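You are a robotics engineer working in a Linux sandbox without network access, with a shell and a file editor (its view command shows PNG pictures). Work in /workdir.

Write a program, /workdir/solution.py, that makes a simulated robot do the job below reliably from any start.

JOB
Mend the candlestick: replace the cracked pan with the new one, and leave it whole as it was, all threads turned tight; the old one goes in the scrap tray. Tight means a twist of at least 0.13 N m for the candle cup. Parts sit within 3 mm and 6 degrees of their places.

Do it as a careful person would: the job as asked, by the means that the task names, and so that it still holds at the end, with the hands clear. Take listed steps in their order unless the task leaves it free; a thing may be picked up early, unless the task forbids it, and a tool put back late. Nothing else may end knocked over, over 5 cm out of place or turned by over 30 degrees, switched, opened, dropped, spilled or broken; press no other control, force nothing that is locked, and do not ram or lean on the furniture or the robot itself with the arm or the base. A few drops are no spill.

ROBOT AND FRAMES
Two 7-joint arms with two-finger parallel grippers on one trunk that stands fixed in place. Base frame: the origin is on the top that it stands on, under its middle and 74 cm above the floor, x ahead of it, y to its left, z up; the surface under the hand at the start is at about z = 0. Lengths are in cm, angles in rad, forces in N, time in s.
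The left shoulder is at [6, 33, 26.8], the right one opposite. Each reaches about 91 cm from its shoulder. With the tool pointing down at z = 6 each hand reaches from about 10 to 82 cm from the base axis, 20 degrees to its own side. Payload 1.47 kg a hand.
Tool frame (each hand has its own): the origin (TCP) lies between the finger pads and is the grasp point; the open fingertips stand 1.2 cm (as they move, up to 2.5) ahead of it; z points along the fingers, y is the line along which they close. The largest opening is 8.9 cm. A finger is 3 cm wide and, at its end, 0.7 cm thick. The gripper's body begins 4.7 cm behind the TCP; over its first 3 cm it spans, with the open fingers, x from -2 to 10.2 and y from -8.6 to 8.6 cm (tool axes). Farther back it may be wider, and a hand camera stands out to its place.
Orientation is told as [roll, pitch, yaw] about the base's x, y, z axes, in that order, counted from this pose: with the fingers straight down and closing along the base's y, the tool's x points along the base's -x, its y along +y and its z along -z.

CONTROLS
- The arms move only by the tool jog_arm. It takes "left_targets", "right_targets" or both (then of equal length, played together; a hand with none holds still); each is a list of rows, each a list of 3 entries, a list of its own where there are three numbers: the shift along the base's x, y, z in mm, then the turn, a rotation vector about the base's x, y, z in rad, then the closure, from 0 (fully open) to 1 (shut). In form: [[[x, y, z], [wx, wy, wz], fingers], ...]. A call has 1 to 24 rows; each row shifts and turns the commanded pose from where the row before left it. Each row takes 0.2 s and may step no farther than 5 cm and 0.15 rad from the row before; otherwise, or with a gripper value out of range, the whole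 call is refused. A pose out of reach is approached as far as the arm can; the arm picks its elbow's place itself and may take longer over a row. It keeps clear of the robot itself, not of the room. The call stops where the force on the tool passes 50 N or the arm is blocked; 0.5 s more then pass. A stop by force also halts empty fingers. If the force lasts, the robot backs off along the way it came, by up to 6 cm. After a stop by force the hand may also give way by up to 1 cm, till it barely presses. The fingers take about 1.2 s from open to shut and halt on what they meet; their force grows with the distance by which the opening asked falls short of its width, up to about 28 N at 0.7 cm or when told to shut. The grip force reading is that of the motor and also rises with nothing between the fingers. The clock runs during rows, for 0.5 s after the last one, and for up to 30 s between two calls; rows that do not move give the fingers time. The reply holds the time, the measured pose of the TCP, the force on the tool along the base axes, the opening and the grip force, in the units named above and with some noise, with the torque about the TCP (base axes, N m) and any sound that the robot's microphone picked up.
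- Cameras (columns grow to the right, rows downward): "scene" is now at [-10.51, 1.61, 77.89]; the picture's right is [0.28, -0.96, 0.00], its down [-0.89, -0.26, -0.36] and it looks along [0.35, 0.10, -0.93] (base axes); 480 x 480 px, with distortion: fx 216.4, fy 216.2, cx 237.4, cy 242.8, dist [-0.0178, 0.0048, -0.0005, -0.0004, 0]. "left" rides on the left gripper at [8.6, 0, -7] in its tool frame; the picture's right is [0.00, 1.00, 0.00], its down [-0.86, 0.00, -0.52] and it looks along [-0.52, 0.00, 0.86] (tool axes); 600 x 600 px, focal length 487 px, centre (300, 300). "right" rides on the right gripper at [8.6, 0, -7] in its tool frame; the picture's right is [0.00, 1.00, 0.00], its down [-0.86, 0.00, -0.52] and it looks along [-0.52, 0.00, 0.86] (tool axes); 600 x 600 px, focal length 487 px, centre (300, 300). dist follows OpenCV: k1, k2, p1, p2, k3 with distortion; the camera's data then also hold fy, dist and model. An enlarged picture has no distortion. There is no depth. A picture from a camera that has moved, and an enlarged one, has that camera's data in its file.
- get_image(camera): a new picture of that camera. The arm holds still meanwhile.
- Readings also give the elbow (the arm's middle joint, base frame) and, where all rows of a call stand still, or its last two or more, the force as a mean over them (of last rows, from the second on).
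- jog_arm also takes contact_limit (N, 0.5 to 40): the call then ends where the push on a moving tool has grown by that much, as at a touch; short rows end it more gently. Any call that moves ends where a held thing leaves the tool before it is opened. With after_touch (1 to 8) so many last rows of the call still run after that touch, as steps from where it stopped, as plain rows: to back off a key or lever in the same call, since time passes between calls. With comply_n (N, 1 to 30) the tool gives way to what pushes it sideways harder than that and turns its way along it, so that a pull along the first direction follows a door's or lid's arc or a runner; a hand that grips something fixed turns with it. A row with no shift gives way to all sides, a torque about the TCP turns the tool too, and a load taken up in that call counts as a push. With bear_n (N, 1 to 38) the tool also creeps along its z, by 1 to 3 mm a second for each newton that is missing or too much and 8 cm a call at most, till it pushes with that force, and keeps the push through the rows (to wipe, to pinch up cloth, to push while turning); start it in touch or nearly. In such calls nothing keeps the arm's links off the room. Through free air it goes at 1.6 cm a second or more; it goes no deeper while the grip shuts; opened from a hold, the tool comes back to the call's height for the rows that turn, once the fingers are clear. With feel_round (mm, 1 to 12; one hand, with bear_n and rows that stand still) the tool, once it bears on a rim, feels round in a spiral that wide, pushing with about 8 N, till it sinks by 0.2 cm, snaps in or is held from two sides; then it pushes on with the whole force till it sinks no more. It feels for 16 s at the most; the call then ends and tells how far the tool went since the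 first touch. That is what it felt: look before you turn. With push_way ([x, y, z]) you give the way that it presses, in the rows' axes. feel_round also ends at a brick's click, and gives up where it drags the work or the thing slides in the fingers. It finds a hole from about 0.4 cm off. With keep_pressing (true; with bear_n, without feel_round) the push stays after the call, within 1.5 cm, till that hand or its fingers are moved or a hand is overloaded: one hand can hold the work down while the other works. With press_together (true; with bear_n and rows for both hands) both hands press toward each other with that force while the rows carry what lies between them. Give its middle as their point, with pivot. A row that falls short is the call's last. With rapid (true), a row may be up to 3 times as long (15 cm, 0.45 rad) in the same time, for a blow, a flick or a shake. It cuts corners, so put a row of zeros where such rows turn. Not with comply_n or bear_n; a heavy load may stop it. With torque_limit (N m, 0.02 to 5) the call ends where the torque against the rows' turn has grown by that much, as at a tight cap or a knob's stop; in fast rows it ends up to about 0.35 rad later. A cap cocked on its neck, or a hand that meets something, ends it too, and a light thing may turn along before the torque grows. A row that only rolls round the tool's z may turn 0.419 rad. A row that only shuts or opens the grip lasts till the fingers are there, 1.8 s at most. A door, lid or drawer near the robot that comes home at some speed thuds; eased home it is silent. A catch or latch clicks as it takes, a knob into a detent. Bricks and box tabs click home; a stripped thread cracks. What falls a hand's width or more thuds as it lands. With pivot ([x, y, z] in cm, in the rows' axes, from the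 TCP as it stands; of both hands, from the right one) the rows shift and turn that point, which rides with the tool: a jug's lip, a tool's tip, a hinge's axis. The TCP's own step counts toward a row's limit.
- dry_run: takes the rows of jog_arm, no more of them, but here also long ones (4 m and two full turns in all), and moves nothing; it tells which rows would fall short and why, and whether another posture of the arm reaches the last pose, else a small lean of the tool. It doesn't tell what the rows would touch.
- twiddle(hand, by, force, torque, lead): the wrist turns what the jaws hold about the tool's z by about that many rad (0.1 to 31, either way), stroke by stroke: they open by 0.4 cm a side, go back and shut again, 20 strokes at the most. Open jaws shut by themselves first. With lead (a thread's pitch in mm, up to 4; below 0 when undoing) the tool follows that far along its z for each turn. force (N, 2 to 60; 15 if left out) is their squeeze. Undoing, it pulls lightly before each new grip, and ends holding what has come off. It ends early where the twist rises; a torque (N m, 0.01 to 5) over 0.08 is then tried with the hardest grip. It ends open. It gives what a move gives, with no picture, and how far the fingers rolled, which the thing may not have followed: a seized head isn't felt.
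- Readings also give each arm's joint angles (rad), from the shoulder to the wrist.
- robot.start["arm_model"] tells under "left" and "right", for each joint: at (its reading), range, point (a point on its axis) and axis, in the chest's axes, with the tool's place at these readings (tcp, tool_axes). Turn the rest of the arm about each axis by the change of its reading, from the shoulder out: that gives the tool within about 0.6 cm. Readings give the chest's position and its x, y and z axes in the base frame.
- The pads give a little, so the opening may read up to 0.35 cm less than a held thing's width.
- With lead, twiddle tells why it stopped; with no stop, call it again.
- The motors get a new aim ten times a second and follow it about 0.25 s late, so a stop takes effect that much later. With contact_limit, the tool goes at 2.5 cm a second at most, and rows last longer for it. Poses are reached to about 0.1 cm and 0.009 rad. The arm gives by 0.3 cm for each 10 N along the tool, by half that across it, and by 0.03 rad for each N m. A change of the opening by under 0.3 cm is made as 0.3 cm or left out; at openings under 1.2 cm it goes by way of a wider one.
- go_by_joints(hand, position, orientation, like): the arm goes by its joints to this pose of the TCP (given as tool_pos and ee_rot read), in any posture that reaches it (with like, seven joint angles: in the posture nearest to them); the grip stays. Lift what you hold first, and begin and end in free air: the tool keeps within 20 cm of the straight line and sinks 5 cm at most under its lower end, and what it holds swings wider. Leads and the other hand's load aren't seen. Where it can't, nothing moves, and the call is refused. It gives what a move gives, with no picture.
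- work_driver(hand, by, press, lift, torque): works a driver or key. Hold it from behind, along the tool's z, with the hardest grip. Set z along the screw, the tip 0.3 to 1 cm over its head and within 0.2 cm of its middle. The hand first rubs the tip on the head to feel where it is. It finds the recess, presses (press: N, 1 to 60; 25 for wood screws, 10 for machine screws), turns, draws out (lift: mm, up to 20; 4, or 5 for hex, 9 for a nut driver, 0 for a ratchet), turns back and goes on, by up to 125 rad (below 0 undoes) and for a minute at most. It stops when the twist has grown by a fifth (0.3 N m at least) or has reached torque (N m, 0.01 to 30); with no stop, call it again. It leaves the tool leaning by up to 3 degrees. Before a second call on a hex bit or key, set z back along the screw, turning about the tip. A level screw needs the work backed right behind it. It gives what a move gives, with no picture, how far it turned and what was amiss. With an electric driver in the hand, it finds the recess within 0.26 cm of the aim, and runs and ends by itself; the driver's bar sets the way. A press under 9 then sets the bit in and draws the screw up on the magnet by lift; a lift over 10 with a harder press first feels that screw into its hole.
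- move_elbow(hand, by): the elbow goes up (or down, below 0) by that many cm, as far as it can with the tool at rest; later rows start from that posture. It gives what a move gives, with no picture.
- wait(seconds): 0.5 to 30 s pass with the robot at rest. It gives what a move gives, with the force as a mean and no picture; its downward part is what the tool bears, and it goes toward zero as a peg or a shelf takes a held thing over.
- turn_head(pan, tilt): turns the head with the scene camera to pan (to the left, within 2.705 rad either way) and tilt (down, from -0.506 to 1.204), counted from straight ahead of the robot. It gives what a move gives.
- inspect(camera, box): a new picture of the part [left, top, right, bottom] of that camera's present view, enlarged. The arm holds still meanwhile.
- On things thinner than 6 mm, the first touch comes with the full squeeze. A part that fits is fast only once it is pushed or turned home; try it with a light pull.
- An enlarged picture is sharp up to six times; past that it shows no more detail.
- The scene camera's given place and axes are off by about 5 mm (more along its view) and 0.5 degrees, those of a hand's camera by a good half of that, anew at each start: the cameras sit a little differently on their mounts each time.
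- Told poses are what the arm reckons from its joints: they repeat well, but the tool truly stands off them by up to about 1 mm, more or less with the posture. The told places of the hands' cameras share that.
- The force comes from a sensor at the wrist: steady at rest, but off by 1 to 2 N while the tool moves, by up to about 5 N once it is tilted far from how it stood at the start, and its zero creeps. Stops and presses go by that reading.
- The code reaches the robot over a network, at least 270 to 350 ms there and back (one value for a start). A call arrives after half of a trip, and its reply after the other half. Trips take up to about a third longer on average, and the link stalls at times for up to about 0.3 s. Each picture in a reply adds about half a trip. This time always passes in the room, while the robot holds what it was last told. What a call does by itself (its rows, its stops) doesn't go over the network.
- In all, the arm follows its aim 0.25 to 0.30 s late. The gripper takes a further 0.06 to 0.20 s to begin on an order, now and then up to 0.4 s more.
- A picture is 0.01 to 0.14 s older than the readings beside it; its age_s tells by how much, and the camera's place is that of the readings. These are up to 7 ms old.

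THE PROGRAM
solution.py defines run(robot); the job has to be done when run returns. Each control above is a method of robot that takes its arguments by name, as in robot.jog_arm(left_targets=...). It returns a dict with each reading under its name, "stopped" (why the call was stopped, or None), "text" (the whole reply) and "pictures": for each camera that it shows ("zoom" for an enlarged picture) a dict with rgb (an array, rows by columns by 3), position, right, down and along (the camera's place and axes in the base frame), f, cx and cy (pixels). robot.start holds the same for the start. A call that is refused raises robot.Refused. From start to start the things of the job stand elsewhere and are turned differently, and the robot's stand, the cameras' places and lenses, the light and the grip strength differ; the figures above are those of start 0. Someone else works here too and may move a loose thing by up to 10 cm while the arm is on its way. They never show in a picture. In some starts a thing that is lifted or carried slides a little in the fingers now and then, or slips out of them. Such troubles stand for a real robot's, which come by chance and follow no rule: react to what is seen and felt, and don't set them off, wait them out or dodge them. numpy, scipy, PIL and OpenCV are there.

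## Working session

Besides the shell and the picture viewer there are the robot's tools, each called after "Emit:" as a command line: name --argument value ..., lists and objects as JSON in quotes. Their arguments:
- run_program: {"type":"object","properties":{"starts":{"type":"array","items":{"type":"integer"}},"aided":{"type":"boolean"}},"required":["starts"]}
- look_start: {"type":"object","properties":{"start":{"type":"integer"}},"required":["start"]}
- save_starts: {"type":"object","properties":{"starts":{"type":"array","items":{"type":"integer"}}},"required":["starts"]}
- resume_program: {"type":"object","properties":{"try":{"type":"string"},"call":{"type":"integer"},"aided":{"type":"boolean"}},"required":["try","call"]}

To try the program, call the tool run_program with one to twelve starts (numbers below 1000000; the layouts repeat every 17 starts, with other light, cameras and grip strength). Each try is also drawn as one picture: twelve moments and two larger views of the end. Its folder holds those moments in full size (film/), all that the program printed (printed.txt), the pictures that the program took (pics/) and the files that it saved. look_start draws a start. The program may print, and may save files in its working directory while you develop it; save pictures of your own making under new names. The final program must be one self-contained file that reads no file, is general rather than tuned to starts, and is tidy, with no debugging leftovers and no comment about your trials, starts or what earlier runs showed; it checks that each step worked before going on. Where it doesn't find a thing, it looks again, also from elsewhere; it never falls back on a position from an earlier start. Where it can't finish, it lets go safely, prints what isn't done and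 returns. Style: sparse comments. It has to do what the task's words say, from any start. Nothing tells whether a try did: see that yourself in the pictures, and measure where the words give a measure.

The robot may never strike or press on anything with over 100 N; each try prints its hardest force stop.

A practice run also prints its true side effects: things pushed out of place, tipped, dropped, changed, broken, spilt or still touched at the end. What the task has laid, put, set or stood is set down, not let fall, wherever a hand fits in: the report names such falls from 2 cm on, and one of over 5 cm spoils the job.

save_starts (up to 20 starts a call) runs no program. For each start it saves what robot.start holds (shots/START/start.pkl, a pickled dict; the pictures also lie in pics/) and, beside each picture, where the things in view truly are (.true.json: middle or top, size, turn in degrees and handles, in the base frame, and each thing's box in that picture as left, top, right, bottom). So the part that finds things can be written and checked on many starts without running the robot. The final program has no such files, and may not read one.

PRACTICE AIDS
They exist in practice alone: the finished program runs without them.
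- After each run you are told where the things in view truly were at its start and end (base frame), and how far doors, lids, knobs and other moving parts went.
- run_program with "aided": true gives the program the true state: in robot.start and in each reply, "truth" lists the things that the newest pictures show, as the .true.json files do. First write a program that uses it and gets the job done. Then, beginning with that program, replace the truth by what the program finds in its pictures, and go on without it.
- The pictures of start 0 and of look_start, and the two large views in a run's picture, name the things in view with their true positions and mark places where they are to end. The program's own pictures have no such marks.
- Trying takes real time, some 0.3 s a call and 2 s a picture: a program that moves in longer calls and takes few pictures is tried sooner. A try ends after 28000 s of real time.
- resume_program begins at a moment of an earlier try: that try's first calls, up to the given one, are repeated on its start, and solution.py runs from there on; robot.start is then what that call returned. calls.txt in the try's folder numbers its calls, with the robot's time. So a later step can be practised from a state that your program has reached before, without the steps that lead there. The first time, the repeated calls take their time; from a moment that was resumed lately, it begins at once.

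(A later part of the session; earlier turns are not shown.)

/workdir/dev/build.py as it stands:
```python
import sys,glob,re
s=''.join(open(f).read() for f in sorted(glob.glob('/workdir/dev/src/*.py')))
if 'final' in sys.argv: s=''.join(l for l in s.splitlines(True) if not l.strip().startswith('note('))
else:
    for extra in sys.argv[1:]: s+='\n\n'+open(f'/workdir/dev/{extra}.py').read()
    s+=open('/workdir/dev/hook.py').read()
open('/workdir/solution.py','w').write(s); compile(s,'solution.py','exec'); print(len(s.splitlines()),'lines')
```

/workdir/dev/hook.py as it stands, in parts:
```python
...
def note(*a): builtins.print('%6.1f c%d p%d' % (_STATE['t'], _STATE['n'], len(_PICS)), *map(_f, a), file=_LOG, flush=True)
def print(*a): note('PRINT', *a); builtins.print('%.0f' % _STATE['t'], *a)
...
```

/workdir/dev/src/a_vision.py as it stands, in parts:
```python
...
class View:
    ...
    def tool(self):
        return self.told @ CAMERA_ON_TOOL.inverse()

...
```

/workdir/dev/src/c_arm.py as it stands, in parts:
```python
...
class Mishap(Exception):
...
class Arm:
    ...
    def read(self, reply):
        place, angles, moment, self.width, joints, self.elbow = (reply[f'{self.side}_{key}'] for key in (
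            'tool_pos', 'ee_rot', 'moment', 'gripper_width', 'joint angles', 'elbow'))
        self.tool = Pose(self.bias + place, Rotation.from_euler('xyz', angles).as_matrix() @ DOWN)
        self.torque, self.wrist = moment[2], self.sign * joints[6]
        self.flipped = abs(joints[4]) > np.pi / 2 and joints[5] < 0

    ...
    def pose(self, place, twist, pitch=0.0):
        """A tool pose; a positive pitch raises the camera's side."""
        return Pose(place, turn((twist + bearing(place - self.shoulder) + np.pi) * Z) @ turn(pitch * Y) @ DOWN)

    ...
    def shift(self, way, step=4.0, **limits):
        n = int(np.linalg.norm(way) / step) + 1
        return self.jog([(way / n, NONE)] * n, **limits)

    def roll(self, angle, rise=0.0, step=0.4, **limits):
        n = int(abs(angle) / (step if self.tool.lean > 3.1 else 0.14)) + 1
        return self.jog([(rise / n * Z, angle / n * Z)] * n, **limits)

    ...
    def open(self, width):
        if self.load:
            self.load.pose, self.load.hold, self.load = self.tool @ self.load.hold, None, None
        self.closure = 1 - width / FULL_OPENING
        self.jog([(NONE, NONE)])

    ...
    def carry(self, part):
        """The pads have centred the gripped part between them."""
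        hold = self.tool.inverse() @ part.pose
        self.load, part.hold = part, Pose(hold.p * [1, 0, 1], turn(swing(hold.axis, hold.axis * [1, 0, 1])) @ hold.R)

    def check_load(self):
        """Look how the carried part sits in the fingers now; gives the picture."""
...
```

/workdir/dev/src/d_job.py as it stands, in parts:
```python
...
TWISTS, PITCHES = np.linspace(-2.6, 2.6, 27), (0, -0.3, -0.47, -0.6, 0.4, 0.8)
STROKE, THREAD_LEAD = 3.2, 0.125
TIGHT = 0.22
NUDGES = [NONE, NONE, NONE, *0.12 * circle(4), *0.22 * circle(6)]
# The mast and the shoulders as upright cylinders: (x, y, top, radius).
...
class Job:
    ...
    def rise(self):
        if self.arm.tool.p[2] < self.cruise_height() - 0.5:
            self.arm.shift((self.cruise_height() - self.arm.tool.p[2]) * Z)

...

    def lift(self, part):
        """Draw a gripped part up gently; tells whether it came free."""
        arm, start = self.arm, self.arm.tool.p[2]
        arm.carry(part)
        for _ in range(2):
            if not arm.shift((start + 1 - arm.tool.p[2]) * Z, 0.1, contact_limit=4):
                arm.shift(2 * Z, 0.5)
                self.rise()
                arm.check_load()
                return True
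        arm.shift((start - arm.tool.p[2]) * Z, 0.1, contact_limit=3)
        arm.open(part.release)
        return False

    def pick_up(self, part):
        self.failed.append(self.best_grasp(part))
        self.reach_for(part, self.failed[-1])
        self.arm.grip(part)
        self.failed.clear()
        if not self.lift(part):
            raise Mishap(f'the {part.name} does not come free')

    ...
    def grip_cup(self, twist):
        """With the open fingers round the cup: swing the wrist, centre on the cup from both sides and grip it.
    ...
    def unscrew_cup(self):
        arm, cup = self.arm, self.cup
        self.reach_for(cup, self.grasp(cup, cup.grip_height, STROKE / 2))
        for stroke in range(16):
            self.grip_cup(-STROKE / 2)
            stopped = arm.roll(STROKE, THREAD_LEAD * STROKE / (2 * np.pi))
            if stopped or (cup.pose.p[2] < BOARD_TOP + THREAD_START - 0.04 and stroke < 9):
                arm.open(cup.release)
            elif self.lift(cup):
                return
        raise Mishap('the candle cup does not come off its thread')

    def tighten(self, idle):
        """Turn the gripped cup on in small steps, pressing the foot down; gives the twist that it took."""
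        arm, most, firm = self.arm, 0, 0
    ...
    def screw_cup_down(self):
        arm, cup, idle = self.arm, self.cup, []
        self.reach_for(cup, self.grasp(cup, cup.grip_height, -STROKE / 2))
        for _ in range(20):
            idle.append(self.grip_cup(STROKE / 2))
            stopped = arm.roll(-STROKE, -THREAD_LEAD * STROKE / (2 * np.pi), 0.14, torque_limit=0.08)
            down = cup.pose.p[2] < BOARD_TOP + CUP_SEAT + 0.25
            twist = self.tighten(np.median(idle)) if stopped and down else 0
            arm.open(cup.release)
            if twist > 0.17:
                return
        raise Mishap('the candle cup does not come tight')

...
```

```bash
cd /workdir && cat dev/src/a_vision.py; cat dev/x_drop.py; cat dev/show.sh
```

```text
"""Mend the candlestick: swap the cracked pan for the new one and screw it together again."""
from contextlib import suppress
from itertools import product

import cv2
import numpy as np
from scipy.spatial.distance import cdist
from scipy.spatial.transform import Rotation

X, Y, Z = np.eye(3)

# Colour contrasts, as weights on log RGB.
LIGHT = np.array([1, 1, 1]) / 3
BRASS = np.array([0, 1.0, -1])
BLUE = np.array([-0.7, -0.3, 1])
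RED = np.array([1.0, -1.7, 0.7])
WOOD = np.array([1.0, -0.5, -0.5])

# Round parts as (radius, height) in cm from their undersides.
FOOT = [(0, 0.18), (5.16, 0.18), (5.16, 0.515), (0, 1.3)]
COLUMN = [(1.5, 1.3), (1.5, 11.8)]
STUD = [(0.378, 12.2), (0.378, 13.19), (0.307, 13.35), (0, 13.35)]
PAN = [(0, 0), (1.2, 0), (2.89, 0.55), (2.89, 1.365), (0, 1.365)]
CUP = [(0, 0), (0.92, 0), (0.92, 1.4), (1.45, 1.82), (1.45, 3.95), (1.525, 4.07), (1.525, 4.4), (0, 4.4)]
CANDLE = [(0, 0), (0.9, 0), (0.976, 0.3), (0.976, 9.9), (0.86, 11), (0.27, 11.7), (0, 11.7)]
PAN_SEAT, CUP_SEAT, THREAD_START, STUD_TOP, CANDLE_SEAT = 11.8, 12.2, 12.7, 13.35, 14.2
BOARD_TOP, TRAY_FLOOR, TRAY_RIM, BLOCK_TOP = 0.9, 0.4, 2.6, 2.0
BLOCK_ON_BOARD, PEG_ON_BOARD = (-20, 6, 0), (-10, -6, 0)


def unit(v):
    return v / np.maximum(np.linalg.norm(v, axis=-1, keepdims=True), 1e-9)


def turn(vector):
    return Rotation.from_rotvec(vector).as_matrix()


def turn_vector(matrix):
    return Rotation.from_matrix(matrix).as_rotvec()


def swing(a, b):
    """The shortest turn that takes direction a to b, as a rotation vector."""
    axis = np.cross(a, b)
    return unit(axis) * np.arctan2(np.linalg.norm(axis), a @ b)


def heading(angle):
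    return np.stack([np.cos(angle), np.sin(angle), 0 * angle], -1)


def bearing(v):
    return np.arctan2(v[1], v[0])


def wrap(angle):
    return (angle + np.pi) % (2 * np.pi) - np.pi


def apart(a, b):
    return np.linalg.norm((np.asarray(a) - b)[..., :2], axis=-1)


def at_height(p, z):
    return np.array([p[0], p[1], z])


def circle(n):
    return heading(np.arange(n) * 2 * np.pi / n)


def lattice(a, half_a, b, half_b, step):
    u, v = (np.arange(-round(h / step), round(h / step) + 1) * step for h in (half_a, half_b))
    return u[:, None, None] * a + v[None, :, None] * b


class Pose:
    def __init__(self, p, R=np.eye(3)):
        self.p, self.R = np.array(p, float), R

    def __call__(self, points):
        return self.p + np.asarray(points, float) @ self.R.T

    def __matmul__(self, other):
        return Pose(self(other.p), self.R @ other.R)

    def __add__(self, shift):
        return Pose(self.p + shift, self.R)

    def inverse(self):
        return Pose(-self.R.T @ self.p, self.R.T)

    def turned(self, vector, about):
        R = turn(vector)
        return Pose(about + R @ (self.p - about), R @ self.R)

    def raised(self, height):
        return self + height * self.axis

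    def resembles(self, other):
        return apart(self.p, other.p) < 2 and np.linalg.norm(self.R - other.R) < 0.4

    @property
    def axis(self):
        return self.R[:, 2]

    @property
    def lean(self):
        return np.arccos(np.clip(self.R[2, 2], -1, 1))


CAMERA_ON_TOOL = Pose([8.625, 0, -7.005], turn(-0.5436 * Y) @ turn(np.pi / 2 * Z))


class View:
    """A picture with its camera. mount corrects the told camera pose and may be refined later."""

    def __init__(self, picture, mount):
        axes = np.array([picture[k] for k in ('right', 'down', 'along')], float).T
        self.told, self.mount = Pose(picture['position'], turn(turn_vector(axes))), mount
        self.f, self.centre = picture['f'], np.array([picture['cx'], picture['cy']]) - 0.5
        self.log = np.log(cv2.GaussianBlur(picture['rgb'].astype(np.float32), (0, 0), 0.9) + 6)

    @property
    def camera(self):
        return self.told @ Pose(self.mount[:3], turn(self.mount[3:]))

    @property
    def tool(self):
        return self.told @ CAMERA_ON_TOOL.inverse()

    def project(self, points):
        q = self.camera.inverse()(points)
        return self.centre + self.f * q[..., :2] / np.maximum(q[..., 2:], 0.5)

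    def colours(self, points):
        return cv2.remap(self.log, self.project(points).astype(np.float32), None, cv2.INTER_LINEAR,
                         borderValue=(np.nan,) * 3)

    def seen_at(self, point, height):
        """Where the line of sight through a point passes a height."""
        eye = self.camera.p
        return eye + (point - eye) * (height - eye[2]) / (point[2] - eye[2])

    def pixel(self, points):
        return np.linalg.norm(points - self.camera.p, axis=-1) / self.f


# Shapes: functions of the eye's place that give rows of (point, tangent, outward, inner colour).

def arc(radius, height, colour, eye, first=0, last=180, n=72):
    angles = (np.arange(n) + 0.5) * 360 / n - 180
    angles = angles[(abs(angles) >= first) & (abs(angles) <= last)]
    return [(radius * o + height * Z, np.cross(Z, o), o, colour) for o in heading(np.radians(angles) + bearing(eye))]


def hidden(points, eye, profile, margin=0.1, start=0.3):
    radii, heights = np.array(profile, float).T
    q = points[:, None] + unit(eye - points)[:, None] * np.arange(start, 28, 0.15)[:, None]
    radius = np.interp(q[..., 2], heights + np.arange(len(heights)) * 1e-6, radii, -9, -9)
    return (np.hypot(q[..., 0], q[..., 1]) < radius + margin).any(1)


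def outline(profile, colour, eye, step):
    """The silhouette of a round part."""
    corners = np.array(profile, float)
    sides = np.diff(corners, axis=0)
    normals = unit(sides[:, ::-1] * [1, -1])
    away, rows = np.hypot(*eye[:2]), []
    for i, ((r, z), (dr, dz), (nr, nz)) in enumerate(zip(corners, sides, normals)):
        if i and sides[i - 1] @ normals[i] > 0:
            angles = np.linspace(-np.pi, np.pi, int(2 * np.pi * r / step), endpoint=False)
            facing = normals[i - 1:i + 1] @ [away * np.cos(angles) - r, eye[2] - z + 0 * angles] > 0
            mr, mz = normals[i - 1] + normals[i]
            rows += [(r * o + z * Z, np.cross(Z, o), mr * o + mz * Z, colour)
                     for o in heading(angles[facing[0] != facing[1]] + bearing(eye))]
        reach = nr * r - nz * (eye[2] - z)
        if abs(reach) < nr * away:
            n = int(np.hypot(dr, dz) / step / 1.5)
            for o in heading(np.arccos(reach / (nr * away)) * np.array([1, -1]) + bearing(eye)):
                along = dr * o + dz * Z
                rows += [(r * o + z * Z + along * (k + 0.5) / n, along, nr * o + nz * Z, colour) for k in range(n)]
    inner = hidden(np.array([row[0] + 0.08 * unit(row[2]) for row in rows]), eye, profile, 0, -6)
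    return [row for row, skip in zip(rows, inner) if not skip]


def uncovered(rows, eye, covers):
    points = np.array([row[0] for row in rows])
    skip = np.zeros(len(rows), bool)
    for profile, height in covers:
        skip |= hidden(points - height * Z, eye - height * Z, profile)
    return [row for row, s in zip(rows, skip) if not s]


def pan_shape(eye):
    if eye[2] < 0:
        return outline(PAN, LIGHT, eye, 0.2) + arc(0.42, 0, -LIGHT, eye, n=20)
    return arc(2.617, 1.365, -BLUE, eye) + arc(2.888, 1.365, BLUE, eye, 100) + arc(2.874, 1.07, BLUE, eye, 0, 70)


def cup_shape(eye):
    top = arc(1.172, 4.4, -LIGHT, eye, n=48) if eye[2] > 6 else []
    bottom = arc(0.38, 0, -LIGHT, eye, n=16) + arc(0.9, 0, LIGHT, eye, 0, 80, 32) if eye[2] < -8 else []
    return outline(CUP, BRASS, eye, 0.12) + top + bottom


def candle_shape(eye):
    return outline(CANDLE, RED, eye, 0.15)


def candle_top_shape(eye):
    return [row for row in candle_shape(eye) if row[0][2] > 4]


def candle_end_shape(eye):
    return [row for row in candle_shape(eye) if row[0][2] < 5.5]


def stud_shape(eye):
    return outline(STUD, BRASS, eye, 0.06)


def block_shape(eye):
    rim = arc(1.175, BLOCK_TOP, -LIGHT, eye, n=36)
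    for o in circle(4):
        along = np.cross(Z, o)
        height = 0 if o @ eye > 2.2 else BLOCK_TOP
        rim += [(2.2 * o + s * along + height * Z, along, o, WOOD) for s in np.linspace(-1.8, 1.8, 9)]
    return rim


def foot_shape(eye):
    return uncovered(outline(FOOT, BRASS, eye, 0.3), eye, [(COLUMN, 0)])


def candlestick_shape(eye):
    layers = [(foot_shape, FOOT, 0), (pan_shape, PAN, PAN_SEAT), (cup_shape, CUP, CUP_SEAT),
              (candle_shape, CANDLE, CANDLE_SEAT)]
    rows = []
    for i, (shape, _, height) in enumerate(layers):
        own = [(row[0] + height * Z, *row[1:]) for row in shape(eye - height * Z)]
        rows += uncovered(own, eye, [layer[1:] for layer in layers[i + 1:]])
    return rows


def edge_samples(view, shape, pose):
    eye = view.camera.p
    points, tangents, outward, colours = np.array(shape(pose.inverse()(eye))).transpose(1, 0, 2)
    points = pose(points)
    normals = unit(np.cross(tangents @ pose.R.T, points - eye))
    normals *= np.sign(np.sum(normals * (outward @ pose.R.T), 1, keepdims=True))
    return points, normals, colours


def find_edges(view, points, normals, colours, reach):
    """Offset in pixels and strength of the best edge across each sample."""
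    s = np.arange(-reach - 3.5, reach + 3.6, 0.5)
    seen = view.colours(points[:, None] + (view.pixel(points)[:, None] * s)[..., None] * normals[:, None])
    contrast = np.einsum('msk,mk->ms', seen[:, :-12] - seen[:, 12:], colours)
    slope, s = np.linalg.norm(seen[:, 4:-8] - seen[:, 8:-4], axis=2) * np.clip(contrast / 0.25, 0, 1), s[6:-6]
    slope[np.isnan(slope).any(1)] = 0
    i = np.argmax((slope * (1 - 0.3 * (s / reach) ** 2))[:, 1:-1], 1) + 1
    before, peak, after = (slope[np.arange(len(i)), i + k] for k in (-1, 0, 1))
    good = (peak >= before) & (peak >= after)
    return s[i] + good * 0.25 * (before - after) / np.minimum(before - 2 * peak + after, -1e-6), peak * good


def scan(views, shape, pose, half_a, half_b, a=X, b=Y):
    """The best shift of a shape over a patch spanned by directions a and b, and its score."""
    step = max(3 * views[0].pixel(pose.p), np.sqrt(half_a * half_b) / 12)
    shifts, score = lattice(a, half_a, b, half_b, step).reshape(-1, 1, 3), 0
    for view in views:
        points, normals, colours = edge_samples(view, shape, pose)
        inner, outer = (view.colours(points + shifts + side * step * normals) for side in (-0.8, 0.8))
        score += np.tanh(np.nan_to_num(np.sum((inner - outer) * colours, 2)) / 0.4).mean(1) / len(views)
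    return pose + shifts[np.argmax(score), 0], score.max()


def fit(views, shape, pose, spread, frame=None, calibrate=False, reaches=(7, 4, 2.5, 2)):
    """Fit a pose to the edges in the views; gives it and the share of its edges that were found.

    spread: how far it may shift (cm) and turn (rad) in frame. With calibrate the camera mount is fitted too."""
    frame, mount = frame or Pose(pose.p), views[0].mount
    prior = 1 / np.maximum([*spread, *np.repeat([0.3, 0.006], 3) * calibrate], 1e-5) ** 2
    total, start = np.r_[np.zeros(6), mount * calibrate], pose
    for reach in reaches:
        rows, offsets, weights = [], [], []
        for view in views:
            points, normals, colours = edge_samples(view, shape, pose)
            offset, strength = find_edges(view, points, normals, colours, reach)
            slopes = [sign * v @ f.R for sign, f in ((1, frame), (-1, view.camera))
                      for v in (normals, np.cross(points - f.p, normals))]
            rows.append(np.hstack(slopes) / view.pixel(points)[:, None])
            offsets.append(offset)
            weights.append(np.clip((strength - 0.06) / 0.15, 0, 1))
        rows, offsets, weights = map(np.concatenate, (rows, offsets, weights))
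        step = np.zeros(12)
        for scale in np.maximum(reach / np.array([1.5, 2, 3, 3]), 0.8):
            w = 0.5 * weights / (1 + ((offsets - rows @ step) / scale) ** 2) ** 2
            step = np.linalg.solve(rows.T @ (rows * w[:, None]) + np.diag(prior), rows.T @ (w * offsets) - prior * total)
        total += step
        pose = start.turned(frame.R @ total[3:6], frame.p) + frame.R @ total[:3]
        if calibrate:
            mount[:] = total[6:]
    return pose, np.mean(weights * (abs(offsets - rows @ step) < 1.3))


# Flat patterns for wide searches: rows of (place a, place b, colour that is stronger at a than at b).

def round_pattern(inner, outer, colour, n=24):
    return [(inner * o, outer * o, colour) for o in circle(n)]


def box_pattern(half_x, half_y, inner, outer, colour, n):
    rows = []
    for o, half, other in ((X, half_x, half_y), (-X, half_x, half_y), (Y, half_y, half_x), (-Y, half_y, half_x)):
        for s in np.linspace(-0.8, 0.8, n) * other:
            rows.append((*((half + d) * o + s * np.cross(Z, o) for d in (inner, outer)), colour))
    return rows


FOOT_PATTERN = round_pattern(4.4, 6.0, BRASS / 0.8)
CUP_PATTERN = round_pattern(0.6, 3.6, BRASS / 0.8)
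DOME_PATTERN = round_pattern(2.2, 3.5, LIGHT / 0.4) + round_pattern(1.3, 0, LIGHT / 0.4, 8)
BLOCK_PATTERN = round_pattern(1.7, 3.9, WOOD / 0.4, 16) + round_pattern(1.7, 0.3, LIGHT / 0.4, 8)
TRAY_PATTERN = (box_pattern(6.35, 5.35, -0.7, 0.9, -BRASS / 0.07, 8)
                + box_pattern(6.35, 5.35, 0, -0.6, LIGHT / 0.3, 6))
BOARD_PATTERN = box_pattern(27, 13, -1.5, 1.5, -WOOD / 0.4, 10) + [
    (a + BLOCK_ON_BOARD, b + BLOCK_ON_BOARD, c) for a, b, c in round_pattern(1.7, 4.5, WOOD / 0.4, 8)]


class Plan:
    """A view redrawn from above at one height, over a patch of the table."""

    def __init__(self, view, centre, half_x, half_y, step, border):
        self.step, self.border = step, int(round(border / step))
        self.points = centre + lattice(X, half_x + border, Y, half_y + border, step)
        self.colours = view.colours(self.points)

    def shifted(self, layer, shift=(0, 0)):
        i, j = (self.border + int(round(s / self.step)) for s in shift[:2])
        return layer[i:i + len(layer) - 2 * self.border, j:j + layer.shape[1] - 2 * self.border]

    def best(self, score, allowed=None):
        places = self.shifted(self.points)
        if allowed:
            score = np.where(allowed(places), score, -1)
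        i = np.unravel_index(np.argmax(score), score.shape)
        return places[i], score[i]

    def match(self, pattern, angle=0.0):
        R, layers, score = turn(angle * Z), {}, 0
        for a, b, colour in pattern:
            if tuple(colour) not in layers:
                layers[tuple(colour)] = self.colours @ colour.astype(np.float32)
            layer = layers[tuple(colour)]
            score = score + np.nan_to_num(np.tanh(self.shifted(layer, R @ a) - self.shifted(layer, R @ b)))
        return score / len(pattern)


def best_of(results):
    return max(results, key=lambda result: result[1])


def best_turned(plans, pattern, degrees, allowed=None):
    results = []
    for angle in np.radians(degrees):
        place, score = plans[0].best(np.mean([plan.match(pattern, angle) for plan in plans], 0), allowed)
        results.append((Pose(at_height(place, BOARD_TOP), turn(angle * Z)), score))
    return best_of(results)


def find_board(view, centre, half_x, half_y):
    plan = Plan(view, at_height(centre, BOARD_TOP), half_x, half_y, 0.5, 33)
    return best_turned([plan], BOARD_PATTERN, range(0, 360, 2))


def find_foot(view, centre, half_x, half_y, allowed=None):
    plan = Plan(view, at_height(centre, BOARD_TOP + 0.3), half_x, half_y, 0.25, 6.5)
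    place, score = plan.best(plan.match(FOOT_PATTERN), allowed)
    return Pose(at_height(place, BOARD_TOP)), score


def find_block(view, centre, half):
    plan = Plan(view, at_height(centre, BOARD_TOP + BLOCK_TOP), half, half, 0.1, 4.2)
    place, score = plan.best(plan.match(BLOCK_PATTERN))
    return at_height(place, BOARD_TOP), score


def find_pan(view, centre, half_x, half_y, allowed=None):
    """Look for a thin blue ring, with room for a lean."""
    plan = Plan(view, at_height(centre, BOARD_TOP + 1.2), half_x, half_y, 0.1, 4)
    blue = np.nan_to_num(plan.colours @ BLUE, nan=9).astype(np.float32)
    blue = cv2.GaussianBlur(blue, (0, 0), 1)
    line = cv2.morphologyEx(blue, cv2.MORPH_TOPHAT, np.ones((9, 9), np.uint8)) * (blue < 2)
    line = np.tanh(np.maximum(line - 0.05, 0) / 0.15)
    near = cv2.dilate(line, cv2.getStructuringElement(cv2.MORPH_ELLIPSE, (9, 9)))
    score = np.mean([0.7 * plan.shifted(near, 2.75 * o) + 0.3 * plan.shifted(line, 2.75 * o)
                     - 0.5 * plan.shifted(line, 1.6 * o) for o in circle(32)], 0)
    place, score = plan.best(score, allowed)
    return Pose(at_height(place, BOARD_TOP)), score


def find_dome(view, centre, half_x, half_y, allowed=None):
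    plan = Plan(view, at_height(centre, BOARD_TOP + 1), half_x, half_y, 0.15, 4)
    return plan.best(plan.match(DOME_PATTERN), allowed)


def find_cup(view, centre, half_x, half_y, allowed=None):
    plan = Plan(view, at_height(centre, BOARD_TOP + 2), half_x, half_y, 0.25, 4)
    return plan.best(plan.match(CUP_PATTERN), allowed)


def find_red(view, centre, half_x, half_y, allowed=None):
    """The points of the largest red patch."""
    plan = Plan(view, at_height(centre, BOARD_TOP + 1), half_x, half_y, 0.2, 0)
    red = (np.nan_to_num(plan.colours @ RED) > 0.45) & (allowed(plan.points) if allowed else True)
    count, labels = cv2.connectedComponents(red.astype(np.uint8))
    return max((plan.points[labels == i] for i in range(1, count)), key=len, default=[])


def find_tray(views, centre, half_x, half_y, allowed=None):
    plans = [Plan(view, at_height(centre, BOARD_TOP + TRAY_RIM), half_x, half_y, 0.2, 9.5) for view in views]
    return best_turned(plans, TRAY_PATTERN, range(0, 180, 4), allowed)
# Development only: lets the load go at a random moment of a carry, to practise the recovery.
_jog, _persist = Arm.jog, Job.persist
_DROP = {'left': None, 'rng': None}
DROP_P = dict(take_candle_out=0.5, take_cup_off=0.5, scrap_old_pan=0.5, fit_new_pan=0.6, screw_cup_on=0.6, put_candle_in=0.5)
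def persist(self, step):
    if _DROP['rng'] is None:
        _DROP['rng'] = np.random.default_rng(int(abs(sum(self.robot.start['pictures']['scene']['position'])) * 1e4) + SEED)
    rng = _DROP['rng']
    _DROP['left'] = rng.uniform(0.0, 1.0) if rng.random() < DROP_P.get(step.__name__, 0) else None
    return _persist(self, step)
def jog(self, steps, **limits):
    way = sum(s[0] for s in steps)
    if self.load and _DROP['left'] is not None and not limits and np.hypot(*way[:2]) > 5:
        i = int(_DROP['left'] * (len(steps) + 1)); _DROP['left'] = None
        if TUMBLE and _DROP['rng'].random() < TUMBLE and isinstance(self.load, Pan):
            _jog(self, steps[:i])
            if apart(self.tool.p, self.shoulder) > 38:
                self.go(self.pose(self.tool.p + 3 * Z, 0, 1.3)); steps, i = [], 0
            else: steps, i = steps[i:], 0
        rows = self.rows(steps[:i] + steps[i:i + 3] + [(NONE, NONE)] * max(0, i + 3 - len(steps)))
        key, = rows
        for r in rows[key][i:]: r[2] = 1 - (self.load.width + 1.2) / FULL_OPENING
        for k in range(0, len(rows[key]), 24): self.read(self.robot.jog_arm(**{key: rows[key][k:k + 24]}))
        note('DROP', self.load.name, self.tool.p)
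        return _jog(self, [(NONE, NONE)])
    return _jog(self, steps, **limits)
Arm.jog, Job.persist = jog, persist
SEED, TUMBLE = 1, 0.6
#!/bin/bash
# show.sh run from count
grep -v -E "p[0-9]+ +(cup \[|tighten|elbow|stud|blob|aim board|! elbow)" runs/$1/log.txt | awk -v t=$2 '$1+0>=t' | cut -c1-${4:-150} | head -$3
```

Emit:
resume_program --try "032_start120" --call 172

```text
start 120: the program ran to its end; ended at 278 s after 1 calls; force stops 0; side effects: cs cup is still touched; picture: runs/035_start120/film.png
truly, at the start (base frame, cm): candlestick stem middle [36.2, -4.1, 7.6], turned -112.0 degrees; new pan middle [31.3, 9.4, 1.6], turned 134.0 degrees; red candle middle [36.2, -4.1, 21.0], turned -112.0 degrees; candle cup middle [36.2, -4.1, 15.3], turned -112.0 degrees; cracked pan middle [36.2, -4.1, 13.4], turned -112.0 degrees; scrap tray top [19.3, -12.6, 1.3], turned 179.0 degrees; candlestick leaflet middle [60.3, -15.9, 13.3], turned -88.0 degrees; candlestick project board middle [31.7, -9.8, 1.5], turned -94.0 degrees; scrap tray middle [19.3, -12.6, 2.2], turned 179.0 degrees
truly, at the end (base frame, cm): candlestick stem middle [36.0, -4.2, 7.6], turned 4.0 degrees; new pan middle [31.3, 9.4, 1.6], turned 134.0 degrees; red candle middle [38.9, 9.8, 6.8], turned -96.0 degrees; candle cup middle [36.0, -4.2, 19.8], turned -143.0 degrees; cracked pan middle [36.1, -4.2, 13.4], turned -2.0 degrees; scrap tray top [19.3, -12.6, 1.3], turned 179.0 degrees; candlestick project board middle [31.7, -9.8, 1.5], turned -94.0 degrees; scrap tray middle [19.3, -12.6, 2.2], turned 179.0 degrees; candlestick leaflet middle [60.3, -15.9, 13.3], turned -88.0 degrees
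```

```bash
cd /workdir && sed -n 140,180p runs/032_start120/calls.txt | cut -c1-220; ls runs/032_start120; grep -n "" runs/032_start120/log.txt | awk '$2+0>=215 && $2+0<=290' | cut -c1-200 | head -60
```

```text
140 227.1 s get_image
141 228.4 s jog_arm
142 230.1 s jog_arm
143 232.8 s jog_arm
144 236.1 s jog_arm
145 237.7 s jog_arm
146 239.3 s jog_arm
147 240.7 s jog_arm
148 241.1 s get_image
149 243.8 s jog_arm
150 244.2 s get_image
151 245.7 s jog_arm
152 246.8 s jog_arm
153 247.2 s get_image
154 249.2 s jog_arm
155 249.6 s get_image
156 251.6 s jog_arm
157 252.0 s get_image
158 253.9 s jog_arm
159 255.0 s jog_arm
160 258.3 s jog_arm
161 258.6 s get_image
162 259.9 s jog_arm
163 260.3 s get_image
164 263.2 s jog_arm
165 263.5 s get_image
166 264.8 s jog_arm
167 266.5 s jog_arm
168 270.0 s jog_arm
169 273.9 s jog_arm
170 275.8 s jog_arm
171 276.9 s jog_arm
172 277.3 s get_image
173 277.9 s dry_run
174 281.4 s jog_arm
175 287.8 s jog_arm
176 288.1 s get_image
177 292.4 s jog_arm
178 293.9 s jog_arm
179 295.8 s jog_arm
180 297.1 s move_elbow
calls.txt
film
film.png
log.txt
pics
pics.pkl
printed.txt
solution.py
35: 215.7 c133 p43 cup [ 0.04  0.01 12.63] 0.362 0.666 0.000
36: 226.7 c140 p45 cup [ 0.    0.04 12.68] 0.190 0.649 0.000
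37: 243.8 c150 p47 cup [-0.17 -0.17 12.95] 5.556 0.299 0.000
38: 243.8 c150 p47 PRINT The candle cup has moved.
39: 251.6 c157 p50 examine candle cup [36.24 -4.14 13.55] 0.489 0.642 [ 0.08 -0.02 -0.78]
40: 258.3 c161 p51 reach candle cup [0.06 0.1  0.1 ] 0.691 [-0.03  0.03 -0.01]
41: 263.2 c165 p53 cup [-0.02 -0.04 12.69] 0.296 0.674 0.010
42: 276.9 c172 p54 held candle cup [-0.14  0.    4.03] -0.104 0.608 2.880
43: 276.9 c172 p54 room 3.146 0.000 [ 0.  0. -0.] 0
44: 287.8 c176 p55 held candle cup [-0.15  0.    4.04] -0.273 0.598 2.880
45: 287.8 c176 p55 aim board [0. 0. 0.] 1
```

```bash
cd /workdir && cat > solution.py <<'EOF'
def run(robot):
    s = robot.start
    side = 'left' if s['left_gripper_width'] < 4 else 'right'
    def show(r, tag):
        print(tag, r[side+'_tool_pos'], r[side+'_ee_rot'], r[side+'_force'], r[side+'_moment'], r[side+'_gripper_width'], r['stopped'], [ (t['name'] if 'name' in t else t) for t in []])
        for t in r.get('truth', []):
            if 'stem' in str(t) or 'cup' in str(t): print('    ', str(t)[:200])
    show(s, 'start')
    for i in range(9):
        r = robot.jog_arm(**{side+'_targets': [[[0,0,0.0707],[0,0,3.2/9],1.0]]})
        show(r, i)
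        r = robot.get_image(camera=side)
        show(r, 'img')
EOF
cat dev/hook.py
```

```text
import pickle, builtins, time, traceback
np.set_printoptions(suppress=True, precision=2, linewidth=220)
_LOG = open('log.txt', 'w'); _PICS = []; _STATE = {'t': 0, 'n': 0, 'T': {}, 'last': {}}
def _f(a):
    if isinstance(a, (float, np.floating)): return '%.3f' % a
    if isinstance(a, (list, tuple)): return '(' + ' '.join(_f(b) for b in a) + ')'
    return str(a)
def note(*a): builtins.print('%6.1f c%d p%d' % (_STATE['t'], _STATE['n'], len(_PICS)), *map(_f, a), file=_LOG, flush=True)
def print(*a): note('PRINT', *a); builtins.print('%.0f' % _STATE['t'], *a)
class _Robot:
    def __init__(s, r): s.r, s.start, s.Refused = r, r.start, r.Refused
    def __getattr__(s, k):
        def call(**a):
            o = getattr(s.r, k)(**a); _STATE['n'] += 1
            if 'time_s' in o: _STATE['t'] = o['time_s']
            if 'left_tool_pos' in o: _STATE['last'] = {k: v for k, v in o.items() if k not in ('pictures', 'truth', 'arm_model')}
            for t in o.get('truth', []):
                if 'centre' in t: _STATE['T'][t['name']] = t
            for sd in 'left', 'right':
                e = o.get(sd + '_elbow')
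                if e is not None and abs(e[1]) > 60 and k != 'get_image': note('  ! elbow far', sd, e)
            if k == 'jog_arm':
                ex = [l[:150] for l in o['text'].split('\n') if not any(l.startswith(k) for k in ('left_', 'right_', 'chest', 'head', 'time_s', 'left joints', 'right joints', 'stopped in'))]
                if ex: note('  !', ex)
                if o['stopped'] and 'as much as was asked' not in o['stopped'] and 'torque' not in o['stopped']: note('  ! stop', o['stopped'][:150])
            for cam, p in (o.get('pictures') or {}).items():
                p = dict(p); p['rgb'] = None; p.update(cam=cam, tag=str(_STATE['n']), T=dict(_STATE['T']), last=_STATE['last']); _PICS.append(p)
            return o
        return call
_run = run
def run(robot):
    try: _run(_Robot(robot))
    except Exception:
        note(traceback.format_exc()); builtins.print(traceback.format_exc()[-900:])
    finally:
        note('END cpu', time.process_time()); pickle.dump(_PICS, open('pics.pkl', 'wb'))
```

Emit:
resume_program --try "032_start120" --call 167 --aided true

```text
start 120: the program crashed; ended at 268 s after 2 calls; force stops 0; side effects: cs cup is still touched; picture: runs/036_start120/film.png
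truly, at the start (base frame, cm): candlestick stem middle [36.2, -4.1, 7.6], turned -112.0 degrees; new pan middle [31.3, 9.4, 1.6], turned 134.0 degrees; red candle middle [36.2, -4.1, 21.0], turned -112.0 degrees; candle cup middle [36.2, -4.1, 15.3], turned -112.0 degrees; cracked pan middle [36.2, -4.1, 13.4], turned -112.0 degrees; scrap tray top [19.3, -12.6, 1.3], turned 179.0 degrees; candlestick leaflet middle [60.3, -15.9, 13.3], turned -88.0 degrees; candlestick project board middle [31.7, -9.8, 1.5], turned -94.0 degrees; scrap tray middle [19.3, -12.6, 2.2], turned 179.0 degrees
truly, at the end (base frame, cm): candlestick stem middle [36.3, -4.0, 7.6], turned -104.0 degrees; new pan middle [31.3, 9.4, 1.6], turned 134.0 degrees; red candle middle [38.9, 9.8, 6.8], turned -96.0 degrees; candle cup middle [36.3, -4.0, 15.8], turned 108.0 degrees; cracked pan middle [36.3, -4.0, 13.4], turned -105.0 degrees; scrap tray top [19.3, -12.6, 1.3], turned 179.0 degrees; candlestick project board middle [31.7, -9.8, 1.5], turned -94.0 degrees; scrap tray middle [19.3, -12.6, 2.2], turned 179.0 degrees; candlestick leaflet middle [60.3, -15.9, 13.3], turned -88.0 degrees
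start [36.27, -4.09, 17.74] [-0.002, 0.0, 0.653] [1.7, -1.7, -0.4] [-0.05, 0.01, -0.01] 2.97 None []
     {'name': 'candlestick stem', 'centre': [36.2, -4.1, 7.6], 'size': [10.4, 10.4, 13.4], 'yaw': -112.0, 'tilt': 0, 'foot_top_z': [0.9, 14.3]}
     {'name': 'candle cup', 'centre': [36.2, -4.1, 15.8], 'size': [3.0, 2.9, 4.4], 'yaw': 99.0, 'tilt': 0, 'foot_top_z': [13.6, 18.0]}
0 [36.24, -4.14, 17.72] [0.002, -0.005, 1.002] [0.8, -0.5, -0.3] [-0.09, 0.04, -0.26] 3.0 None []
     {'name': 'candlestick stem', 'centre': [36.3, -4.0, 7.6], 'size': [10.4, 10.4, 13.4], 'yaw': -104.0, 'tilt': 0, 'foot_top_z': [0.9, 14.3]}
     {'name': 'candle cup', 'centre': [36.3, -4.0, 15.8], 'size': [3.0, 2.9, 4.4], 'yaw': 108.0, 'tilt': 0, 'foot_top_z': [13.6, 18.0]}
Traceback (most recent call last):
  File "solution.py", line 13, in run
    show(r, 'img')
    ~~~~^^^^^^^^^^
  File "solution.py", line 5, in show
    print(tag, r[side+'_tool_pos'], r[side+'_ee_rot'], r[side+'_force'], r[side+'_moment'], r[side+'_gripper_width'], r['stopped'], [ (t['name'] if 'name' in t else t) for t in []])
               ~^^^^^^^^^^^^^^^^^^
KeyError: 'left_tool_pos'
```

```bash
cd /workdir && cat > solution.py <<'EOF'
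def run(robot):
    s = robot.start
    side = 'left' if s['left_gripper_width'] < 4 else 'right'
    def show(r, tag):
        print(tag, r[side+'_tool_pos'], r[side+'_ee_rot'][2], r[side+'_force'], r[side+'_moment'], r[side+'_gripper_width'], r['stopped'], end=' ')
        for t in r.get('truth', []):
            if 'stem' in t['name'] or 'cup' in t['name']: print(t['name'][-4:], t['centre'], t['yaw'], t['tilt'], end=' ')
        print()
    show(s, 'start')
    r = robot.jog_arm(**{side+'_targets': [[[0,0,0.0707],[0,0,3.2/9],1.0]]*9})
    show(r, 'roll')
    z0 = r[side+'_tool_pos'][2]
    for i in range(3):
        d = z0 + 1 - r[side+'_tool_pos'][2]
        n = int(d/0.1)+1
        r = robot.jog_arm(**{side+'_targets': [[[0,0,10*d/n],[0,0,0],1.0]]*n}, contact_limit=4)
        show(r, 'lift')
        r = robot.wait(seconds=0.5); show(r, 'wait')
EOF
```

```text
(no output)
```

Emit:
resume_program --try "032_start120" --call 142 --aided true

```text
start 120: the program ran to its end; ended at 242 s after 7 calls; force stops 0; side effects: cs cup is still touched; picture: runs/037_start120/film.png
truly, at the start (base frame, cm): candlestick stem middle [36.2, -4.1, 7.6], turned -112.0 degrees; new pan middle [31.3, 9.4, 1.6], turned 134.0 degrees; red candle middle [36.2, -4.1, 21.0], turned -112.0 degrees; candle cup middle [36.2, -4.1, 15.3], turned -112.0 degrees; cracked pan middle [36.2, -4.1, 13.4], turned -112.0 degrees; scrap tray top [19.3, -12.6, 1.3], turned 179.0 degrees; candlestick leaflet middle [60.3, -15.9, 13.3], turned -88.0 degrees; candlestick project board middle [31.7, -9.8, 1.5], turned -94.0 degrees; scrap tray middle [19.3, -12.6, 2.2], turned 179.0 degrees
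truly, at the end (base frame, cm): candlestick stem middle [36.2, -4.1, 7.6], turned -112.0 degrees; new pan middle [31.3, 9.4, 1.6], turned 134.0 degrees; red candle middle [38.9, 9.8, 6.8], turned -96.0 degrees; candle cup middle [36.1, -4.2, 16.6], turned 99.0 degrees; cracked pan middle [36.2, -4.1, 13.4], turned -112.0 degrees; scrap tray top [19.3, -12.6, 1.3], turned 179.0 degrees; candlestick project board middle [31.7, -9.8, 1.5], turned -94.0 degrees; scrap tray middle [19.3, -12.6, 2.2], turned 179.0 degrees; candlestick leaflet middle [60.3, -15.9, 13.3], turned -88.0 degrees
start [36.22, -4.08, 17.72] 0.653 [0.3, -0.4, 0.3] [0.0, 0.01, 0.0] 3.0 None stem [36.2, -4.1, 7.6] -112.0 0  cup [36.2, -4.1, 15.8] -85.0 0 
roll [36.29, -4.05, 17.75] -2.431 [0.8, -0.1, 0.2] [-0.02, -0.04, 0.0] 3.0 None stem [36.2, -4.1, 7.6] -112.0 0  cup [36.2, -4.1, 15.8] 98.0 1 
lift [36.21, -4.11, 18.76] -2.433 [0.0, 0.4, -1.1] [-0.06, 0.0, 0.0] 3.0 None stem [36.2, -4.1, 7.6] -112.0 0  cup [36.1, -4.2, 16.6] 99.0 2 
wait [36.21, -4.12, 18.76] -2.433 [0.2, 0.4, -1.2] [-0.06, 0.02, 0.0] 3.0 None stem [36.2, -4.1, 7.6] -112.0 0  cup [36.1, -4.2, 16.6] 99.0 2 
lift [36.21, -4.12, 18.76] -2.433 [0.2, 0.4, -1.2] [-0.05, 0.02, 0.0] 3.0 None stem [36.2, -4.1, 7.6] -112.0 0  cup [36.1, -4.2, 16.6] 99.0 2 
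wait [36.21, -4.11, 18.76] -2.433 [0.1, 0.4, -1.2] [-0.06, 0.01, 0.0] 3.0 None stem [36.2, -4.1, 7.6] -112.0 0  cup [36.1, -4.2, 16.6] 99.0 2 
lift [36.21, -4.12, 18.76] -2.433 [0.1, 0.4, -1.2] [-0.05, 0.01, 0.0] 3.0 None stem [36.2, -4.1, 7.6] -112.0 0  cup [36.1, -4.2, 16.6] 99.0 2 
wait [36.21, -4.11, 18.76] -2.433 [0.2, 0.4, -1.3] [-0.06, 0.02, 0.0] 3.0 None stem [36.2, -4.1, 7.6] -112.0 0  cup [36.1, -4.2, 16.6] 99.0 2
```

```bash
cd /workdir && cat > solution.py <<'EOF'
def run(robot):
    s = robot.start
    side = 'left' if s['left_gripper_width'] < 4 else 'right'
    def show(r, tag):
        print(tag, r[side+'_tool_pos'], r[side+'_ee_rot'][2], r[side+'_force'], r[side+'_moment'], r[side+'_gripper_width'], r['stopped'] and r['stopped'][:30], end=' ')
        for t in r.get('truth', []):
            if 'stem' in t['name'] or 'cup' in t['name']: print(t['name'][-4:], t['centre'], t['yaw'], t['tilt'], end=' ')
        print()
    show(s, 'start')
    r = s
    z0 = r[side+'_tool_pos'][2]
    for i in range(4):
        d = z0 + 1 - r[side+'_tool_pos'][2]
        n = int(abs(d)/0.1)+1
        r = robot.jog_arm(**{side+'_targets': [[[0,0,10*d/n],[0,0,0],1.0]]*n}, contact_limit=4)
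        show(r, 'lift')
    r = robot.wait(seconds=0.5); show(r, 'wait')
    r = robot.jog_arm(**{side+'_targets': [[[0,0,2],[0,0,0],1.0]]*3}); show(r, 'more')
    d = z0 - r[side+'_tool_pos'][2]
    n = int(abs(d)/0.1)+1
    r = robot.jog_arm(**{side+'_targets': [[[0,0,10*d/n],[0,0,0],1.0]]*n}); show(r, 'back')
EOF
sed -n 130,139p runs/032_start120/calls.txt
```

```text
130 212.5 s jog_arm
131 212.9 s get_image
132 215.7 s jog_arm
133 216.2 s get_image
134 217.6 s jog_arm
135 219.5 s jog_arm
136 222.2 s jog_arm
137 223.7 s jog_arm
138 224.0 s get_image
139 226.7 s jog_arm
```

Emit:
resume_program --try "032_start120" --call 135 --aided true

```text
start 120: the program ran to its end; ended at 231 s after 7 calls; force stops 0; side effects: cs cup is still touched; picture: runs/038_start120/film.png
truly, at the start (base frame, cm): candlestick stem middle [36.2, -4.1, 7.6], turned -112.0 degrees; new pan middle [31.3, 9.4, 1.6], turned 134.0 degrees; red candle middle [36.2, -4.1, 21.0], turned -112.0 degrees; candle cup middle [36.2, -4.1, 15.3], turned -112.0 degrees; cracked pan middle [36.2, -4.1, 13.4], turned -112.0 degrees; scrap tray top [19.3, -12.6, 1.3], turned 179.0 degrees; candlestick leaflet middle [60.3, -15.9, 13.3], turned -88.0 degrees; candlestick project board middle [31.7, -9.8, 1.5], turned -94.0 degrees; scrap tray middle [19.3, -12.6, 2.2], turned 179.0 degrees
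truly, at the end (base frame, cm): candlestick stem middle [36.3, -4.1, 7.6], turned -112.0 degrees; new pan middle [31.3, 9.4, 1.6], turned 134.0 degrees; red candle middle [38.9, 9.8, 6.8], turned -96.0 degrees; candle cup middle [36.2, -4.1, 15.8], turned 92.0 degrees; cracked pan middle [36.3, -4.1, 13.4], turned -112.0 degrees; scrap tray top [19.3, -12.6, 1.3], turned 179.0 degrees; candlestick project board middle [31.7, -9.8, 1.5], turned -94.0 degrees; scrap tray middle [19.3, -12.6, 2.2], turned 179.0 degrees; candlestick leaflet middle [60.3, -15.9, 13.3], turned -88.0 degrees
start [36.28, -4.1, 17.65] 0.649 [0.0, 0.3, 0.1] [-0.03, 0.01, 0.01] 3.0 None stem [36.2, -4.1, 7.6] -112.0 0  cup [36.2, -4.1, 15.7] 91.0 0 
lift [36.28, -4.1, 17.65] 0.649 [0.0, 0.3, -0.1] [-0.02, 0.03, 0.01] 3.0 stopped in row 4 (left hand):  stem [36.2, -4.1, 7.6] -112.0 0  cup [36.2, -4.1, 15.7] 91.0 0 
lift [36.28, -4.1, 17.65] 0.649 [0.0, 0.3, -0.1] [-0.01, 0.03, 0.0] 3.0 stopped in row 4 (left hand):  stem [36.2, -4.1, 7.6] -112.0 0  cup [36.2, -4.1, 15.7] 91.0 0 
lift [36.28, -4.1, 17.65] 0.649 [0.0, 0.4, -0.1] [-0.03, 0.02, 0.0] 3.0 stopped in row 4 (left hand):  stem [36.2, -4.1, 7.6] -112.0 0  cup [36.2, -4.1, 15.7] 91.0 0 
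lift [36.28, -4.1, 17.65] 0.649 [-0.1, 0.4, 0.0] [-0.03, 0.01, 0.0] 3.0 stopped in row 4 (left hand):  stem [36.2, -4.1, 7.6] -112.0 0  cup [36.2, -4.1, 15.7] 91.0 0 
wait [36.28, -4.1, 17.65] 0.649 [0.1, 0.3, -0.1] [-0.04, 0.01, 0.0] 3.0 None stem [36.2, -4.1, 7.6] -112.0 0  cup [36.2, -4.1, 15.7] 91.0 0 
more [36.2, -4.07, 17.85] 0.649 [-0.3, 0.1, -11.8] [0.02, -0.05, 0.0] 3.0 None stem [36.2, -4.0, 7.8] -112.0 0  cup [36.2, -4.1, 15.9] 92.0 0 
back [36.26, -4.1, 17.68] 0.649 [0.3, 0.1, -11.2] [-0.03, 0.04, 0.0] 3.0 None stem [36.3, -4.1, 7.6] -112.0 0  cup [36.2, -4.1, 15.8] 92.0 0
```

```bash
cd /workdir && python - <<'EOF'
p='dev/src/d_job.py'; s=open(p).read()
old=s[s.index("    def lift(self, part):"):s.index("    def pick_up(self, part):")]
new='''    def lift(self, part):
        """Draw a gripped part up, with less pull than the candlestick weighs; tells whether it came free."""
        arm, start, rest = self.arm, self.arm.tool.p[2], part.pose
        arm.carry(part)
        for pull in 4, 6, 8:
            if not arm.shift((start + 1 - arm.tool.p[2]) * Z, 0.1, contact_limit=pull):
                arm.shift(2 * Z, 0.5)
                self.rise()
                arm.check_load()
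                return True
            note('lift stopped', part.name, pull, arm.tool.p[2] - start)
        arm.shift((start - arm.tool.p[2]) * Z, 0.1, contact_limit=6)
        arm.open(part.release)
        part.pose = rest
        return False

'''
s=s.replace(old,new)
old=s[s.index("        for stroke in range(16):"):s.index("        raise Mishap('the candle cup does not come off")]
new='''        for stroke in range(16):
            self.grip_cup(-STROKE / 2)
            if cup.pose.p[2] < BOARD_TOP + THREAD_START - 0.04 and stroke < 9:
                arm.roll(STROKE, STROKE_RISE)
                arm.open(cup.release)
            else:
                arm.roll(STROKE, STROKE_RISE, 0.14, torque_limit=0.12)
                note('last stroke', arm.twist, arm.torque)
                if self.lift(cup):
                    return
'''
s=s.replace(old,new)
s=s.replace("STROKE, THREAD_LEAD = 3.2, 0.125\nTIGHT = 0.22\n","STROKE, STROKE_RISE, TIGHT = 3.2, 0.064, 0.22\n")
s=s.replace("arm.roll(-STROKE, -THREAD_LEAD * STROKE / (2 * np.pi), 0.14, torque_limit=0.08)","arm.roll(-STROKE, -STROKE_RISE, 0.14, torque_limit=0.08)")
open(p,'w').write(s)
EOF
grep -n "THREAD_LEAD\|STROKE_RISE" dev/src/*.py; python dev/build.py
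```

```text
dev/src/d_job.py:5:STROKE, STROKE_RISE, TIGHT = 3.2, 0.064, 0.22
dev/src/d_job.py:383:                arm.roll(STROKE, STROKE_RISE)
dev/src/d_job.py:386:                arm.roll(STROKE, STROKE_RISE, 0.14, torque_limit=0.12)
dev/src/d_job.py:411:            stopped = arm.roll(-STROKE, -STROKE_RISE, 0.14, torque_limit=0.08)
1399 lines
```

```bash
cd /workdir && sed -i 's/^SEED, TUMBLE = 1, 0.6/SEED, TUMBLE = 2, 0.5/' dev/x_drop.py && python dev/build.py x_drop
```

```text
1429 lines
```

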